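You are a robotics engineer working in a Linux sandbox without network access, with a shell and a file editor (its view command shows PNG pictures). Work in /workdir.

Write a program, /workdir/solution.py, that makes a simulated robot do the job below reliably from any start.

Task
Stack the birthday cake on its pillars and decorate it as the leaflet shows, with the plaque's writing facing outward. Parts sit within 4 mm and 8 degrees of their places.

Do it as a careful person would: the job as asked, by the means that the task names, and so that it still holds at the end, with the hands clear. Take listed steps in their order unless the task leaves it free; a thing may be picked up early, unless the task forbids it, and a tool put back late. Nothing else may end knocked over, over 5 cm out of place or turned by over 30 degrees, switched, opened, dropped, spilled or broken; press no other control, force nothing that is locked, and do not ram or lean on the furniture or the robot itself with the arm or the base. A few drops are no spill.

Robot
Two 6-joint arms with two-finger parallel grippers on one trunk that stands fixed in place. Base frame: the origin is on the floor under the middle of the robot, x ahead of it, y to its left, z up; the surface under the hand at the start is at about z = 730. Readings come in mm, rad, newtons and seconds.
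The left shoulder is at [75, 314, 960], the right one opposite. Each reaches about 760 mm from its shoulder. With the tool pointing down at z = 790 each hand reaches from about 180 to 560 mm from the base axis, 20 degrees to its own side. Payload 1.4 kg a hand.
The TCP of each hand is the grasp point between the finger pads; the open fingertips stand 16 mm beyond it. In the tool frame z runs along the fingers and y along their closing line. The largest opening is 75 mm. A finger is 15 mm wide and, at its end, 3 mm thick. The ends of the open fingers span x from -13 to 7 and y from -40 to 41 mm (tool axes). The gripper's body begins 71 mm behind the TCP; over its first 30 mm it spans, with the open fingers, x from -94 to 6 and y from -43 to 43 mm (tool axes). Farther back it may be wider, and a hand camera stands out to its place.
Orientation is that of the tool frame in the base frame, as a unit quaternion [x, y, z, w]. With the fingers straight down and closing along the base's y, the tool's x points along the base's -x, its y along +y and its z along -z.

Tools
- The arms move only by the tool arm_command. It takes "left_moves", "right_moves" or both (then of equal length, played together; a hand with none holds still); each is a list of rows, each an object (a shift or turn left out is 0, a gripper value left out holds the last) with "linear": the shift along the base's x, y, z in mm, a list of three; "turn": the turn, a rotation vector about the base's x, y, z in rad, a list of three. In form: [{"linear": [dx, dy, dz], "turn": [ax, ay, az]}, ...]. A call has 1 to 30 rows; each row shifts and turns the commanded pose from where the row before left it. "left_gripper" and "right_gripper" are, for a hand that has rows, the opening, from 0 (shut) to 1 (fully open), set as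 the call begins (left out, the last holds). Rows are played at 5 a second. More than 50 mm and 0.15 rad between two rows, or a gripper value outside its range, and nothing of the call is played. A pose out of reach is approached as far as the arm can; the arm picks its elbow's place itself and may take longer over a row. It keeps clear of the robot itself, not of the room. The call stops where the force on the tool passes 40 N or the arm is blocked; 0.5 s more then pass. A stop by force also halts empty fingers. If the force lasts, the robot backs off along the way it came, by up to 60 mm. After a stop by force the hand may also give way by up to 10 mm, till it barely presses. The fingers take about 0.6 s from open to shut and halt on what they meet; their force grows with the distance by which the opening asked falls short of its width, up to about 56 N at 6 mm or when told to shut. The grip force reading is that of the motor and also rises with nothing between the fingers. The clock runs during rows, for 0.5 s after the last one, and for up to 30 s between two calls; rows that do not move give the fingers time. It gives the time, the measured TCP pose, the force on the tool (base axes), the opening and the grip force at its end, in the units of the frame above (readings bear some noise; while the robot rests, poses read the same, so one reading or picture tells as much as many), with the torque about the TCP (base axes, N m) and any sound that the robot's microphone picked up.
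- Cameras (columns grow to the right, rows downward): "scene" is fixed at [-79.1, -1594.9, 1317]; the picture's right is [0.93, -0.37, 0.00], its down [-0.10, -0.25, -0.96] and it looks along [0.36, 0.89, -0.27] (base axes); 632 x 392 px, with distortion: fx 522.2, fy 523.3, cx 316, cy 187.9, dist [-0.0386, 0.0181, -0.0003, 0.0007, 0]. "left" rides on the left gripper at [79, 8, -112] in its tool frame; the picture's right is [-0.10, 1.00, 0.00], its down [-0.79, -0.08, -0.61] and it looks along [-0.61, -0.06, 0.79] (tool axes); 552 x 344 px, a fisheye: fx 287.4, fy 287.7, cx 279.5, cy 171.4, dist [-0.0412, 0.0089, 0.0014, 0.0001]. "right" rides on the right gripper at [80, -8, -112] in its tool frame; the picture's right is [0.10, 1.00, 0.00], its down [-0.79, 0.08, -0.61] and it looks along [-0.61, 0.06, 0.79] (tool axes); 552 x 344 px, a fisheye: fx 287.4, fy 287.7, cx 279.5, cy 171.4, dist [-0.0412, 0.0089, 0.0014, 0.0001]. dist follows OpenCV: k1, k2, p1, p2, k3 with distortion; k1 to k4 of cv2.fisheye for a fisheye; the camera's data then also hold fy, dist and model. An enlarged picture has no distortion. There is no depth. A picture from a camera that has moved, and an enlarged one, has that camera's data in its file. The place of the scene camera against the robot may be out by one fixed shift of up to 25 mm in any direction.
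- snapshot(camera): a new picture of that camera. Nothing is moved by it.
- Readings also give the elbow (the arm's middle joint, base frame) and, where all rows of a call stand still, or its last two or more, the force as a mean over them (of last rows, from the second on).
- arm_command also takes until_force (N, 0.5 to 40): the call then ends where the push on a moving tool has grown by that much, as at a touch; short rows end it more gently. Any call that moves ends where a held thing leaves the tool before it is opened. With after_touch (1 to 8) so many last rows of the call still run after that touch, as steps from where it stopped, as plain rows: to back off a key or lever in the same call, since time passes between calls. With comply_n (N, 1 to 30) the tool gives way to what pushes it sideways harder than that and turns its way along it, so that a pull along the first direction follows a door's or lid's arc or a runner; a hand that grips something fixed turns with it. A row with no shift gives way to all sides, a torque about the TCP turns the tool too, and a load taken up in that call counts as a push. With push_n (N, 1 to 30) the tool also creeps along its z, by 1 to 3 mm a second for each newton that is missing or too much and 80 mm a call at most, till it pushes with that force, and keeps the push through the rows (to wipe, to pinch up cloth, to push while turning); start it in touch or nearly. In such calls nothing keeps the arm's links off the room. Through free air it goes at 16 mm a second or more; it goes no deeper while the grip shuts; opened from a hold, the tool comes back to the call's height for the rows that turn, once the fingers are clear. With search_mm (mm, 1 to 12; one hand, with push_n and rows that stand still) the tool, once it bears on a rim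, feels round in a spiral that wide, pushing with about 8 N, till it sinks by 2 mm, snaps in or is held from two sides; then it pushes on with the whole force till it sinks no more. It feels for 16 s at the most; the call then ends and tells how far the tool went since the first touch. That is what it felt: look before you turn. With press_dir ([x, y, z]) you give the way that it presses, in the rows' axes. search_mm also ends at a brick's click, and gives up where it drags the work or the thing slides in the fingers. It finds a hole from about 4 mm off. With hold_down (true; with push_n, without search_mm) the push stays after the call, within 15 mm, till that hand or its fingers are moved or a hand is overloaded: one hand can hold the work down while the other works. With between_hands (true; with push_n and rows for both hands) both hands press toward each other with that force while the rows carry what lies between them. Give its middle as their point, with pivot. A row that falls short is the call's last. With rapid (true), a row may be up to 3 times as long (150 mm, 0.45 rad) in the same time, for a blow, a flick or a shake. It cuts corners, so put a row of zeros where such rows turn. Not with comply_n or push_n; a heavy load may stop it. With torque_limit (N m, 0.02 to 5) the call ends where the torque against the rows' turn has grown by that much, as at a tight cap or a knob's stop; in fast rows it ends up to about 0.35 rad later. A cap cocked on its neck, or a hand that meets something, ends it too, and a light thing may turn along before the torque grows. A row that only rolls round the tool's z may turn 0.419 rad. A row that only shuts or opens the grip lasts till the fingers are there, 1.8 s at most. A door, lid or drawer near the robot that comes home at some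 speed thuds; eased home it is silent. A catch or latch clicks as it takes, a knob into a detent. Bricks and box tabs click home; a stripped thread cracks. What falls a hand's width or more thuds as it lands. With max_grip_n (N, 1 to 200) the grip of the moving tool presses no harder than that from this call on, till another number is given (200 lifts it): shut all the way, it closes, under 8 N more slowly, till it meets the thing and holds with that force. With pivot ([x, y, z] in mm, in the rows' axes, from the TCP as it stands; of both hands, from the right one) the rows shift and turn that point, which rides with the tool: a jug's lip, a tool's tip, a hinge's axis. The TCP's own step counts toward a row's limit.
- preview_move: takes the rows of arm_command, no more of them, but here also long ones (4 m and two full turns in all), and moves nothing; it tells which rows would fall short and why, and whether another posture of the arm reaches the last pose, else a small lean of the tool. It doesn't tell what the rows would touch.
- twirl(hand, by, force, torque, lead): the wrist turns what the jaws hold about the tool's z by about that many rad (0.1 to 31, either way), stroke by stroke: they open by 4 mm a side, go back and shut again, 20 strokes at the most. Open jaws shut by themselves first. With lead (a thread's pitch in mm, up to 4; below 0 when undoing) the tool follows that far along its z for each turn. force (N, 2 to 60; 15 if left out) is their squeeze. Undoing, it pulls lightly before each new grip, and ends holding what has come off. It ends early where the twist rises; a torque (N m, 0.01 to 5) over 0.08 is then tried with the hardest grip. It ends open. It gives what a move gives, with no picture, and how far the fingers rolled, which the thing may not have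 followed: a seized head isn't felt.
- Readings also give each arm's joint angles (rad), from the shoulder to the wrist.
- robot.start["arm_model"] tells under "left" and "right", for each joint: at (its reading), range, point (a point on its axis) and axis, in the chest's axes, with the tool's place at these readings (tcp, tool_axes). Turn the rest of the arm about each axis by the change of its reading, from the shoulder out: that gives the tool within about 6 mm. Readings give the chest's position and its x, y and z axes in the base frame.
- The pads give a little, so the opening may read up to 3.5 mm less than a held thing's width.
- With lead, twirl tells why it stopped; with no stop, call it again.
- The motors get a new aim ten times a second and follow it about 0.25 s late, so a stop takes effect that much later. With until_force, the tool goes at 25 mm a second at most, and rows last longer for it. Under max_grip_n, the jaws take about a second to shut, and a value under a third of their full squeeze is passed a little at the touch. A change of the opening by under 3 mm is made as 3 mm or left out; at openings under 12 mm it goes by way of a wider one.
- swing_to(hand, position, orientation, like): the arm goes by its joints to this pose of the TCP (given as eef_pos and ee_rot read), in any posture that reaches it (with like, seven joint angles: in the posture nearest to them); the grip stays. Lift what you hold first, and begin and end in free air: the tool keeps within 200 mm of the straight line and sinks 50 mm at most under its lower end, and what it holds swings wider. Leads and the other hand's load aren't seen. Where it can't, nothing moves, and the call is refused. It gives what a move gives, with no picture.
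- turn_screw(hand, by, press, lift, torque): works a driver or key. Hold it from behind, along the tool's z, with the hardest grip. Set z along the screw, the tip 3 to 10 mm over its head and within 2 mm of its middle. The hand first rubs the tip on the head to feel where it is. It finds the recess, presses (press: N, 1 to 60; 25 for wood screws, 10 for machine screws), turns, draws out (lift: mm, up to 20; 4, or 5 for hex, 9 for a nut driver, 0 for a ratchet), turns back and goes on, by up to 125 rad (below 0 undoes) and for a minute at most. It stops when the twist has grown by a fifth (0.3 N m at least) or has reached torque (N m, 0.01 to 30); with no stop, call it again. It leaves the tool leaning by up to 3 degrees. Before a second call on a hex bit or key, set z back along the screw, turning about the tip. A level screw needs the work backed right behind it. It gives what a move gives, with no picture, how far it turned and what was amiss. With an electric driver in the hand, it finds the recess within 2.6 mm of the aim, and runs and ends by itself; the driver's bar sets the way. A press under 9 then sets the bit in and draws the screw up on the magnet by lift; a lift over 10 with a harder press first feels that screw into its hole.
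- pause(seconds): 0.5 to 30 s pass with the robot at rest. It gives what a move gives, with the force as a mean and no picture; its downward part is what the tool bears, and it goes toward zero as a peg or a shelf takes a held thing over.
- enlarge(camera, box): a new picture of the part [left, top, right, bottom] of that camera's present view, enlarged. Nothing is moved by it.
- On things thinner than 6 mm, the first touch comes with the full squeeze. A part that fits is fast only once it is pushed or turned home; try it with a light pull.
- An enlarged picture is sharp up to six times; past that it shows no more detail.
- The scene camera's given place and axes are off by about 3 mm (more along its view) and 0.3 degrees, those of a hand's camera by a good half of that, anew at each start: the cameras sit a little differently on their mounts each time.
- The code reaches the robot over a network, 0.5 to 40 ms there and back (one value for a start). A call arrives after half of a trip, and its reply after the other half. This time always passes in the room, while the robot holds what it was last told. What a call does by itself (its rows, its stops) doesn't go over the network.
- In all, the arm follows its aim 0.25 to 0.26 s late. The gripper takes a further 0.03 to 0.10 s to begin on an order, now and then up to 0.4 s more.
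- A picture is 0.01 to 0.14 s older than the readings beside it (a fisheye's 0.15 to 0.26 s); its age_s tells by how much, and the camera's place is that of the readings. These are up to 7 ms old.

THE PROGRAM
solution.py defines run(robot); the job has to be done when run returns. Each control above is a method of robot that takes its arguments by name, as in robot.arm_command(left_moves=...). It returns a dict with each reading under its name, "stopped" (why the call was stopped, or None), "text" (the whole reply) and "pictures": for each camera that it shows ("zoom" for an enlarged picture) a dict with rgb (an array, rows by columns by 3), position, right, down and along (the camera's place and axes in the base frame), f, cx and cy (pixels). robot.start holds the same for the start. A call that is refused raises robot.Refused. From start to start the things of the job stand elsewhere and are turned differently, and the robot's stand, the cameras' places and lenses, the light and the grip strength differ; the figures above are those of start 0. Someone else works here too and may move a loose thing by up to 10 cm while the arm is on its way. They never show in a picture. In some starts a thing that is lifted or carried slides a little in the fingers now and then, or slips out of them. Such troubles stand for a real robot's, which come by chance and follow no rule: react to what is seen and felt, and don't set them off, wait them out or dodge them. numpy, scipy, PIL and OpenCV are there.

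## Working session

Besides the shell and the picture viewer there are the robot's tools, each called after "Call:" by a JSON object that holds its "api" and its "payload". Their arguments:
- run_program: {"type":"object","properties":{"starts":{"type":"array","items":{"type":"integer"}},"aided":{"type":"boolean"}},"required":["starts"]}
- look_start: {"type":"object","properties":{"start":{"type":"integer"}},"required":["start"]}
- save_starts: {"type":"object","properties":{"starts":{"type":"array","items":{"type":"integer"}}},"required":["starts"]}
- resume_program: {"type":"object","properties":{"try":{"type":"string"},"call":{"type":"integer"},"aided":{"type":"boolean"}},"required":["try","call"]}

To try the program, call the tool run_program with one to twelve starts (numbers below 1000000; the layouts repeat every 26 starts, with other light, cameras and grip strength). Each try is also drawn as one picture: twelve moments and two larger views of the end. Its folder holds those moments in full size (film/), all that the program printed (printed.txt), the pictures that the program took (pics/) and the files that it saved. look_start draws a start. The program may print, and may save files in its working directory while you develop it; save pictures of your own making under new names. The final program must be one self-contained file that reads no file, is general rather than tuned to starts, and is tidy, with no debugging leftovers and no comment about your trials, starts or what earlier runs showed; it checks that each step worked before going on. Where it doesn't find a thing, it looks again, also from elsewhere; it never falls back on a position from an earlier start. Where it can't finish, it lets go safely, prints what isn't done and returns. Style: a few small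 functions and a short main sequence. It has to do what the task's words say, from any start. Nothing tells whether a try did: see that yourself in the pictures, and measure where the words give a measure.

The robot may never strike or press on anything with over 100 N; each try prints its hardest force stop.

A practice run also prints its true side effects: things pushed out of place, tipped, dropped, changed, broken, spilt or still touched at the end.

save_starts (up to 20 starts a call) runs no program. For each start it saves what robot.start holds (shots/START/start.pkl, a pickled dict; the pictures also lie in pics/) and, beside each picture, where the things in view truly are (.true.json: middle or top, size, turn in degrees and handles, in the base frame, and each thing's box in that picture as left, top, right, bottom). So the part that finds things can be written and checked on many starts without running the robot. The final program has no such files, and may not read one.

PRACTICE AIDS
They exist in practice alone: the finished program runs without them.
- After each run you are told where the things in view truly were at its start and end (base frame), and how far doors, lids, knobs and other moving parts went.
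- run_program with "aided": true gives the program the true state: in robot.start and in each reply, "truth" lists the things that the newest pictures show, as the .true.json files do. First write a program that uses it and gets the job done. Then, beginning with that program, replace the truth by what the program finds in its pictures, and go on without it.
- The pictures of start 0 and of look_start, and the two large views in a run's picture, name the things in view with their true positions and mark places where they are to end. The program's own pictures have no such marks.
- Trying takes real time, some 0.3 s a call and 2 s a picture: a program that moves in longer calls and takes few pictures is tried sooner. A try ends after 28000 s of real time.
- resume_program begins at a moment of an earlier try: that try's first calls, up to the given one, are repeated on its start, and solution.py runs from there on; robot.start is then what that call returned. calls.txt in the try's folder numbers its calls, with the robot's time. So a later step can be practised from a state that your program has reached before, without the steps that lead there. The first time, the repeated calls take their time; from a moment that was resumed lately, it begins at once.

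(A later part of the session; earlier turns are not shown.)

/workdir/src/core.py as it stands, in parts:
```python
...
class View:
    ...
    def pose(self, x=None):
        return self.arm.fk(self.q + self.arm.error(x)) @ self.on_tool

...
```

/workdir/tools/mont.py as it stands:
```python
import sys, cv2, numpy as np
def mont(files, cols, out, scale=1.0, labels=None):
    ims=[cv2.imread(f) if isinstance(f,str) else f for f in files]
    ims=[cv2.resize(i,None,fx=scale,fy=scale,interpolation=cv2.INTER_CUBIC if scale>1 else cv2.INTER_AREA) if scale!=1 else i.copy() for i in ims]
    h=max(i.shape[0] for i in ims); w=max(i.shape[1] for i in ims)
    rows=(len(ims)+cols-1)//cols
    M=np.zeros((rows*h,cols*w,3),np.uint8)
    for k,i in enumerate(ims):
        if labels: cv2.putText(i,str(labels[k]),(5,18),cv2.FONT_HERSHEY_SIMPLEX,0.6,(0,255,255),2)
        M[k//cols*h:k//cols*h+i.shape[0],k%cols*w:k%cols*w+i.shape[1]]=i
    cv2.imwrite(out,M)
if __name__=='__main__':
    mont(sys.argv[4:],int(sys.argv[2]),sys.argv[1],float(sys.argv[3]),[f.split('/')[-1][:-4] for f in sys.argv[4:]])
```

```bash
cd /workdir && python3 -c "
import pickle,numpy as np
np.set_printoptions(precision=1,suppress=True,linewidth=200)
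L=pickle.load(open('runs/011_start4/log.pkl','rb'))
S=np.array([1,1,-1,1,1,1.])
last=None
for s,tag,o,q,q2,p,f,m in L:
    if s=='left' and tag in('up0','flip') and (o[0]>20 or tag=='flip'): print(tag,o[0],q*S,q2*S,p,f,m)
"
```

```text
up0 22.0 [13.8 -8.1  0.7  9.3 10.8  7.4] [12.7 -8.1  0.5  9.1 10.1  6.3] [536.6, 215.3, 903.1] [-2.3, 0.9, -0.6] [-0.04, -0.02, -0.02]
up0 24.0 [15.  -8.5 -0.3  8.7 11.3  8.4] [14.7 -8.1  0.5  9.1 10.1  7.3] [536.4, 214.8, 903.0] [-4.1, 1.0, -0.4] [-0.02, -0.01, -0.04]
up0 26.0 [15.9 -8.6 -0.5  8.6 11.7  9.3] [16.7 -8.1  2.5  9.1 10.1  9.3] [536.3, 214.4, 903.0] [-2.5, 0.7, 0.2] [-0.01, -0.03, -0.02]
up0 28.0 [22.  -1.3  1.8 12.5 22.2 17.4] [21.7 -1.1  3.5 12.1 21.1 16.3] [535.3, 213.0, 900.1] [-4.4, 0.9, -0.8] [-0.03, -0.02, -0.04]
up0 30.0 [22.  -0.9  2.4 12.8 22.1 17.3] [21.7 -1.1  3.5 14.1 21.1 18.3] [535.4, 213.0, 900.1] [-4.4, 1.2, -1.3] [0.0, -0.03, -0.03]
up0 32.0 [22.4 -0.5  1.5 11.4 22.3 17.7] [21.7  0.9  3.5 14.1 21.1 18.3] [535.4, 212.8, 899.7] [-3.5, 1.3, -0.3] [-0.03, -0.03, -0.01]
up0 34.0 [26.9  9.  15.5 22.1 25.1 19.6] [26.7  8.9 17.5 23.1 26.1 19.3] [535.8, 210.9, 899.0] [-3.6, 0.3, -0.6] [-0.01, -0.04, -0.05]
up0 36.0 [27.9  7.5 12.7 22.9 27.3 20.2] [26.7  8.9 17.5 26.1 26.1 19.3] [534.9, 210.9, 898.8] [-3.6, 0.8, -0.8] [-0.03, 0.0, -0.02]
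up0 38.0 [30.2  7.5 12.7 23.  28.2 22.3] [30.7  8.9 17.5 26.1 28.1 21.3] [534.7, 209.9, 898.8] [-3.5, 1.3, 0.5] [0.0, -0.03, -0.06]
up0 40.0 [30.4  7.6 12.8 23.  28.3 22.5] [30.7  8.9 17.5 26.1 28.1 23.3] [534.7, 209.8, 898.8] [-1.7, 1.1, 0.1] [0.02, -0.03, -0.06]
up0 42.0 [34.   9.  15.1 24.  29.8 25.8] [33.7  8.9 17.5 26.1 29.1 25.3] [534.7, 208.1, 898.8] [-2.5, 0.6, -0.7] [0.01, -0.05, -0.05]
up0 44.0 [36.7 13.5 19.5 28.6 35.2 31.7] [37.7 15.9 24.5 33.1 35.1 33.3] [534.4, 207.5, 897.8] [-3.5, 1.6, -1.4] [-0.01, 0.01, -0.06]
up0 46.0 [37.6 15.2 22.9 32.9 38.1 36.2] [37.7 15.9 24.5 33.1 36.1 35.3] [534.2, 207.4, 897.8] [-3.7, 1.3, -0.4] [-0.01, -0.03, -0.07]
up0 48.0 [41.  16.2 24.8 34.  39.5 39.4] [40.7 15.9 24.5 33.1 38.1 37.3] [534.1, 205.8, 897.9] [-3.5, 0.5, -0.2] [-0.02, -0.02, -0.03]
up0 50.0 [41.5 16.3 25.1 34.1 39.6 39.8] [40.7 15.9 24.5 33.1 38.1 39.3] [534.1, 205.6, 897.9] [-2.9, 1.0, -0.6] [-0.04, -0.01, 0.02]
up0 52.0 [45.3 23.3 28.2 38.4 41.4 39.4] [45.7 22.9 29.5 39.1 42.1 40.3] [533.2, 204.2, 895.4] [-4.1, 1.1, -1.6] [-0.02, -0.05, -0.04]
up0 54.0 [46.  24.4 30.  39.3 43.6 39.6] [45.7 24.9 31.5 40.1 43.1 40.3] [533.4, 204.2, 895.4] [-4.9, 2.1, -2.3] [-0.02, -0.03, -0.02]
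up0 56.0 [46.2 25.9 32.1 39.9 44.1 41.8] [45.7 26.9 31.5 40.1 43.1 40.3] [533.7, 204.0, 895.3] [-3.1, 1.1, -1.0] [-0.01, -0.01, -0.02]
up0 58.0 [49.8 33.2 41.  46.2 46.1 41.1] [49.7 31.9 40.5 46.1 47.1 42.3] [533.9, 202.6, 894.3] [-4.9, 0.4, -0.5] [0.03, -0.02, -0.05]
up0 60.0 [51.1 33.9 41.8 50.5 48.5 44. ] [51.7 33.9 42.5 49.1 49.1 44.3] [533.0, 202.4, 894.0] [-3.2, 1.3, -1.0] [-0.01, 0.01, -0.06]
up0 62.0 [52.8 34.5 43.7 51.8 49.2 45.6] [52.7 33.9 42.5 49.1 49.1 44.3] [533.0, 201.6, 894.2] [-2.8, 1.8, 0.0] [-0.04, 0.0, -0.04]
up0 64.0 [54.5 35.2 45.2 52.7 49.8 47.2] [54.7 33.9 42.5 49.1 50.1 46.3] [533.0, 200.8, 894.3] [-3.5, 1.9, -0.2] [-0.03, -0.04, -0.01]
up0 66.0 [56.8 39.5 49.6 55.3 55.1 52.5] [56.7 40.9 52.5 58.1 56.1 53.3] [533.2, 200.3, 893.5] [-3.5, 1.0, -0.7] [-0.02, -0.01, -0.03]
up0 68.0 [58.8 40.2 50.3 60.  57.7 56.4] [59.7 40.9 52.5 61.1 57.1 56.3] [532.1, 199.8, 893.2] [-3.3, 0.5, -0.8] [-0.03, 0.01, -0.02]
flip 60.0 [56.7 37.2 44.1 56.2 51.5 47.3] [56.7 36.9 45.5 56.1 52.1 49.3] [531.6, 200.3, 892.9] [-4.2, 1.5, -1.3] [-0.05, -0.03, -0.02]
flip 40.0 [50.4 36.3 47.4 55.6 48.8 47.4] [51.7 36.9 49.5 56.1 49.1 47.3] [533.2, 202.6, 894.3] [1.2, -0.6, 0.8] [0.06, 0.04, 0.02]
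flip 60.0 [56.  39.7 52.6 57.9 52.5 50.2] [56.7 38.9 50.5 56.1 52.1 49.3] [533.4, 200.3, 894.2] [-2.3, 1.2, -0.8] [0.0, 0.0, -0.01]
flip 38.0 [49.3 36.9 48.3 53.9 48.6 46.3] [49.7 36.9 49.5 54.1 49.1 47.3] [533.9, 203.0, 894.4] [1.4, -1.6, 1.1] [0.02, 0.03, 0.02]
flip 62.0 [55.5 39.4 49.3 55.1 54.3 49.4] [54.7 36.9 45.5 51.1 54.1 49.3] [533.3, 200.9, 893.5] [-1.2, 0.7, 0.5] [-0.03, -0.01, -0.03]
flip 36.0 [48.4 37.9 46.1 50.8 51.  49. ] [47.7 36.9 43.5 49.1 50.1 47.3] [534.1, 203.7, 893.4] [3.0, 0.0, 0.1] [0.05, 0.04, 0.02]
flip 64.0 [55.5 36.3 39.8 46.7 54.9 51.3] [54.7 36.9 42.5 47.1 54.1 49.3] [532.9, 201.0, 892.5] [-1.2, 0.3, 0.4] [-0.02, 0.0, -0.05]
flip 34.0 [46.1 36.2 39.6 45.8 48.2 47.2] [45.7 36.9 40.5 46.1 50.1 47.3] [533.8, 204.5, 892.5] [1.3, -0.3, 1.0] [-0.02, 0.06, 0.02]
flip 66.0 [54.9 37.1 40.3 46.2 52.3 49.2] [54.7 36.9 42.5 47.1 54.1 49.3] [533.1, 200.9, 892.3] [-2.1, 0.6, 0.3] [0.0, -0.02, -0.06]
flip 32.0 [44.5 36.5 39.6 45.5 47.6 45.8] [45.7 36.9 40.5 46.1 49.1 47.3] [534.0, 205.2, 892.4] [1.4, -0.7, 0.7] [0.01, -0.01, 0.04]
flip 68.0 [58.6 36.7 38.8 45.3 53.7 52.5] [59.7 38.9 42.5 47.1 54.1 51.3] [532.6, 199.3, 892.1] [-3.2, 1.4, -0.5] [0.04, -0.01, -0.03]
flip 30.0 [42.  35.7 30.  39.1 49.1 47.2] [42.7 36.9 31.5 40.1 49.1 46.3] [533.2, 206.8, 890.2] [2.6, -0.2, -0.6] [-0.04, 0.03, 0.05]
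```

```bash
cd /workdir
python3 - <<'EOF'
import json,glob,pickle,sys,numpy as np,cv2
sys.path.insert(0,'tools')
from mont import mont
names={}
for f in sorted(glob.glob('shots/*/pics/*.true.json')):
    for t in json.load(open(f))['things']:
        if t['name'] not in names: names[t['name']]=t; print(f,t)
        if t['name'] in('pillar holder','chocolate plaque'): print(f.split('/')[1],f[-20:-10],t['name'],t['centre'],t['yaw'])
ims=[cv2.imread(f'shots/{k}/pics/000_right.png') for k in range(26)]
mont(ims,5,'view/rights.png',0.7,list(range(26)))
EOF
```

```text
shots/0/pics/000_left.true.json {'name': 'large cake tier', 'centre': [571.0, -36.0, 775.0], 'size': [280.0, 280.0, 90.0], 'yaw': -96.0, 'tilt': 0, 'foot_top_z': [730.0, 820.0], 'box': [21, 192, 126, 299]}
shots/0/pics/000_left.true.json {'name': 'small cake tier', 'centre': [558.0, -297.0, 807.0], 'size': [168.0, 168.0, 74.0], 'yaw': -95.0, 'tilt': 0, 'foot_top_z': [770.0, 844.0], 'box': [-14, 221, 38, 280]}
shots/0/pics/000_left.true.json {'name': 'pink sugar rose', 'centre': [401.0, 368.0, 760.0], 'size': [32.0, 32.0, 44.0], 'yaw': -78.0, 'tilt': 0, 'foot_top_z': [738.0, 783.0]}
shots/0/pics/000_left.true.json {'name': 'yellow sugar rose', 'centre': [412.0, 317.0, 760.0], 'size': [32.0, 32.0, 44.0], 'yaw': -78.0, 'tilt': 0, 'foot_top_z': [738.0, 783.0], 'box': [156, 181, 170, 195]}
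shots/0/pics/000_left.true.json {'name': 'gold crown', 'centre': [484.0, 226.0, 765.0], 'size': [31.0, 31.0, 55.0], 'yaw': -78.0, 'tilt': 0, 'foot_top_z': [738.0, 793.0]}
shots/0/pics/000_left.true.json {'name': 'blue candle', 'centre': [495.0, 176.0, 782.0], 'size': [15.0, 15.0, 79.0], 'yaw': -78.0, 'tilt': 0, 'foot_top_z': [743.0, 822.0], 'box': [107, 221, 126, 253]}
```

View /workdir/view/rights.png

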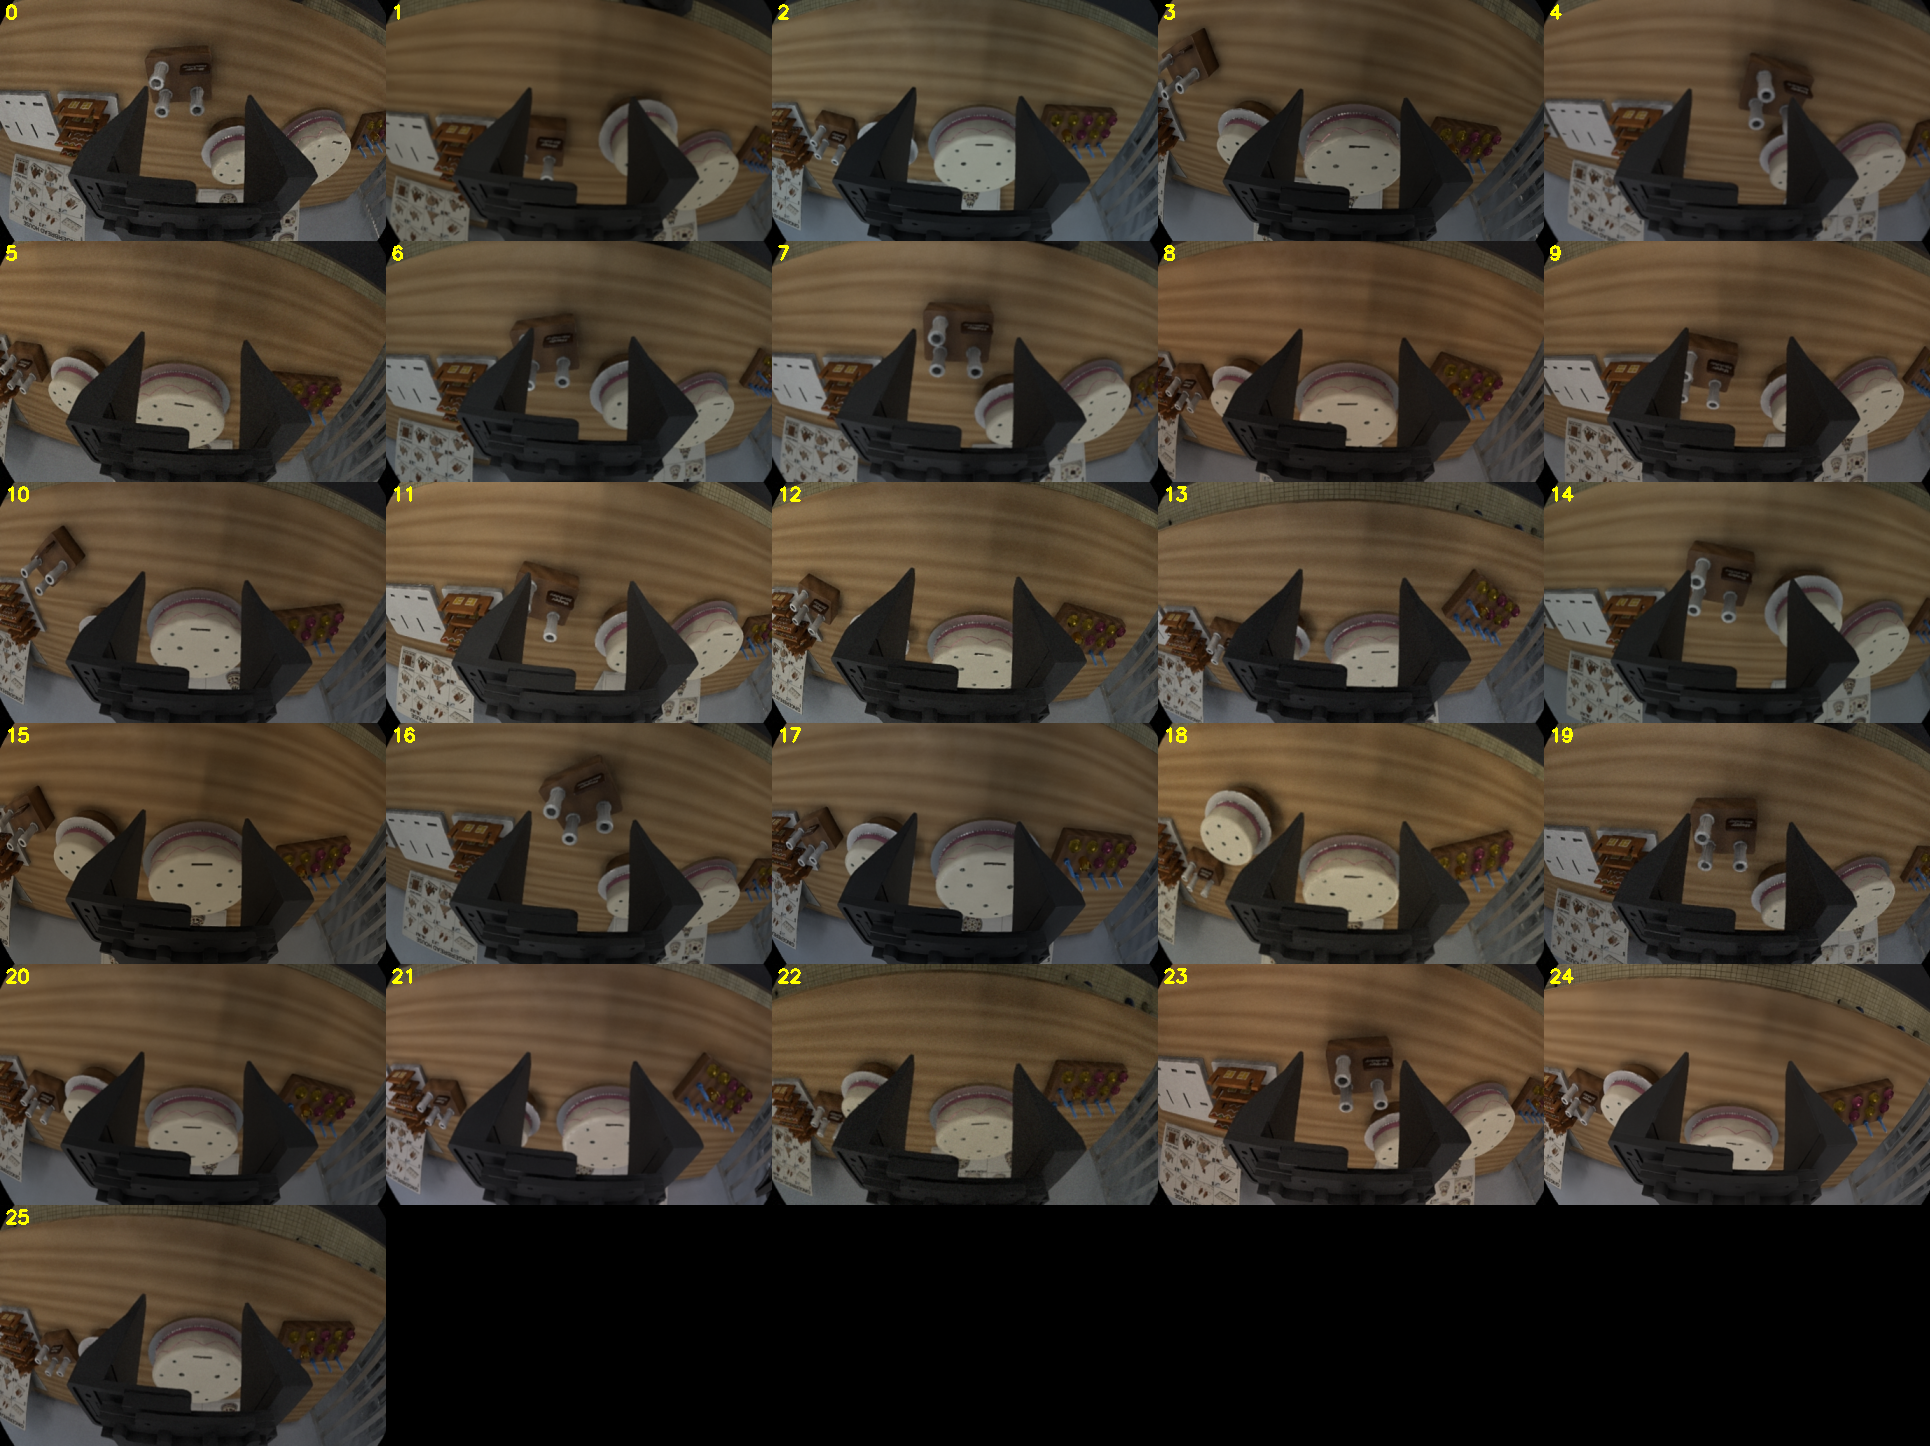

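```bash
cd /workdir && python3 - <<'EOF'
import json,glob,numpy as np
for k in range(26):
    th=[]
    for f in glob.glob(f'shots/{k}/pics/*.true.json'): th+=json.load(open(f))['things']
    g=lambda n:[t for t in th if t['name']==n]
    L=np.array(g('large cake tier')[0]['centre'][:2]); S=np.array(g('small cake tier')[0]['centre'][:2]); c=g('gold crown')[0]
    a=np.radians(c['yaw']+90); R=np.array([[np.cos(a),-np.sin(a)],[np.sin(a),np.cos(a)]]); C=np.array(c['centre'][:2])+R@[0,52]
    def cl(p):
        d=np.maximum(np.abs(R.T@(p-C))-[76,130],0); return np.linalg.norm(d)-140, np.linalg.norm(p-S)-140-62
    out=[]
    for x in (440,400):
        best=max(((min(min(cl(L+(np.array([x,y])-L)*s)) for s in np.linspace(0.15,1,12))),y) for y in range(-80,60,5))
        out.append(f'x={x}: y={best[1]} clear {best[0]:.0f}')
    print(k,L,S,C.round(),c['yaw']+90,np.round(cl(L)),out)
EOF
```

```text
0 [571. -36.] [ 558. -297.] [473. 277.] 12.0 [56. 59.] ['x=440: y=-60 clear 52', 'x=400: y=-65 clear 52']
1 [588. -30.] [ 442. -281.] [520. 283.] -12.0 [31. 88.] ['x=440: y=-45 clear 32', 'x=400: y=-45 clear 32']
2 [587. -20.] [ 552. -265.] [502. 269.] 2.0 [22. 45.] ['x=440: y=-55 clear 26', 'x=400: y=-65 clear 28']
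3 [610. -39.] [ 564. -293.] [558. 276.] -1.0 [44. 56.] ['x=440: y=-55 clear 47', 'x=400: y=-55 clear 47']
4 [604. -46.] [ 551. -301.] [490. 256.] 18.0 [53. 58.] ['x=440: y=-75 clear 38', 'x=400: y=-80 clear 37']
5 [603. -34.] [ 535. -290.] [527. 313.] 2.0 [79. 63.] ['x=440: y=-20 clear 59', 'x=400: y=-15 clear 59']
6 [617. -34.] [ 500. -295.] [481. 279.] -11.0 [51. 84.] ['x=440: y=-55 clear 40', 'x=400: y=-60 clear 40']
7 [566. -34.] [ 550. -293.] [495. 283.] 28.0 [44. 57.] ['x=440: y=-70 clear 41', 'x=400: y=-80 clear 41']
8 [590. -30.] [ 526. -300.] [509. 287.] -13.0 [37. 75.] ['x=440: y=-70 clear 39', 'x=400: y=-80 clear 41']
9 [591. -44.] [ 535. -290.] [512. 267.] -18.0 [31. 50.] ['x=440: y=-70 clear 30', 'x=400: y=-75 clear 30']
10 [582. -37.] [ 597. -290.] [539. 269.] 12.0 [38. 51.] ['x=440: y=-80 clear 40', 'x=400: y=-80 clear 39']
11 [569. -39.] [ 525. -292.] [541. 279.] 7.0 [49. 55.] ['x=440: y=-50 clear 46', 'x=400: y=-55 clear 46']
12 [630. -40.] [ 558. -297.] [537. 270.] -11.0 [33. 65.] ['x=440: y=-80 clear 35', 'x=400: y=-80 clear 34']
13 [642.   8.] [ 554. -243.] [480. 319.] -23.0 [75. 64.] ['x=440: y=-15 clear 37', 'x=400: y=-20 clear 37']
14 [604. -24.] [ 464. -289.] [534. 304.] -6.0 [51. 98.] ['x=440: y=-35 clear 53', 'x=400: y=-35 clear 53']
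15 [604. -35.] [ 527. -297.] [556. 302.] 15.0 [68. 71.] ['x=440: y=-45 clear 55', 'x=400: y=-45 clear 56']
16 [633. -30.] [ 580. -296.] [539. 272.] 6.0 [40. 69.] ['x=440: y=-75 clear 44', 'x=400: y=-80 clear 44']
17 [585. -43.] [ 528. -294.] [516. 247.] 2.0 [22. 55.] ['x=440: y=-80 clear 27', 'x=400: y=-80 clear 27']
18 [586. -26.] [ 416. -292.] [486. 307.] 23.0 [ 76. 114.] ['x=440: y=-40 clear 51', 'x=400: y=-40 clear 51']
19 [616. -25.] [ 581. -278.] [493. 305.] 3.0 [68. 53.] ['x=440: y=-20 clear 52', 'x=400: y=-20 clear 52']
20 [636. -35.] [ 535. -292.] [513. 300.] -6.0 [67. 74.] ['x=440: y=-30 clear 56', 'x=400: y=-30 clear 56']
21 [613.  25.] [ 561. -234.] [469. 325.] -20.0 [52. 62.] ['x=440: y=-20 clear 36', 'x=400: y=-30 clear 36']
22 [646.  15.] [ 511. -252.] [490. 316.] 2.0 [49. 97.] ['x=440: y=-15 clear 43', 'x=400: y=-20 clear 43']
23 [571.  24.] [ 594. -242.] [470. 320.] -3.0 [25. 65.] ['x=440: y=-55 clear 34', 'x=400: y=-80 clear 37']
24 [671. -29.] [ 513. -284.] [494. 281.] 22.0 [84. 98.] ['x=440: y=-50 clear 38', 'x=400: y=-55 clear 37']
25 [601.   6.] [ 603. -249.] [500. 339.] 8.0 [74. 53.] ['x=440: y=5 clear 54', 'x=400: y=5 clear 55']
```

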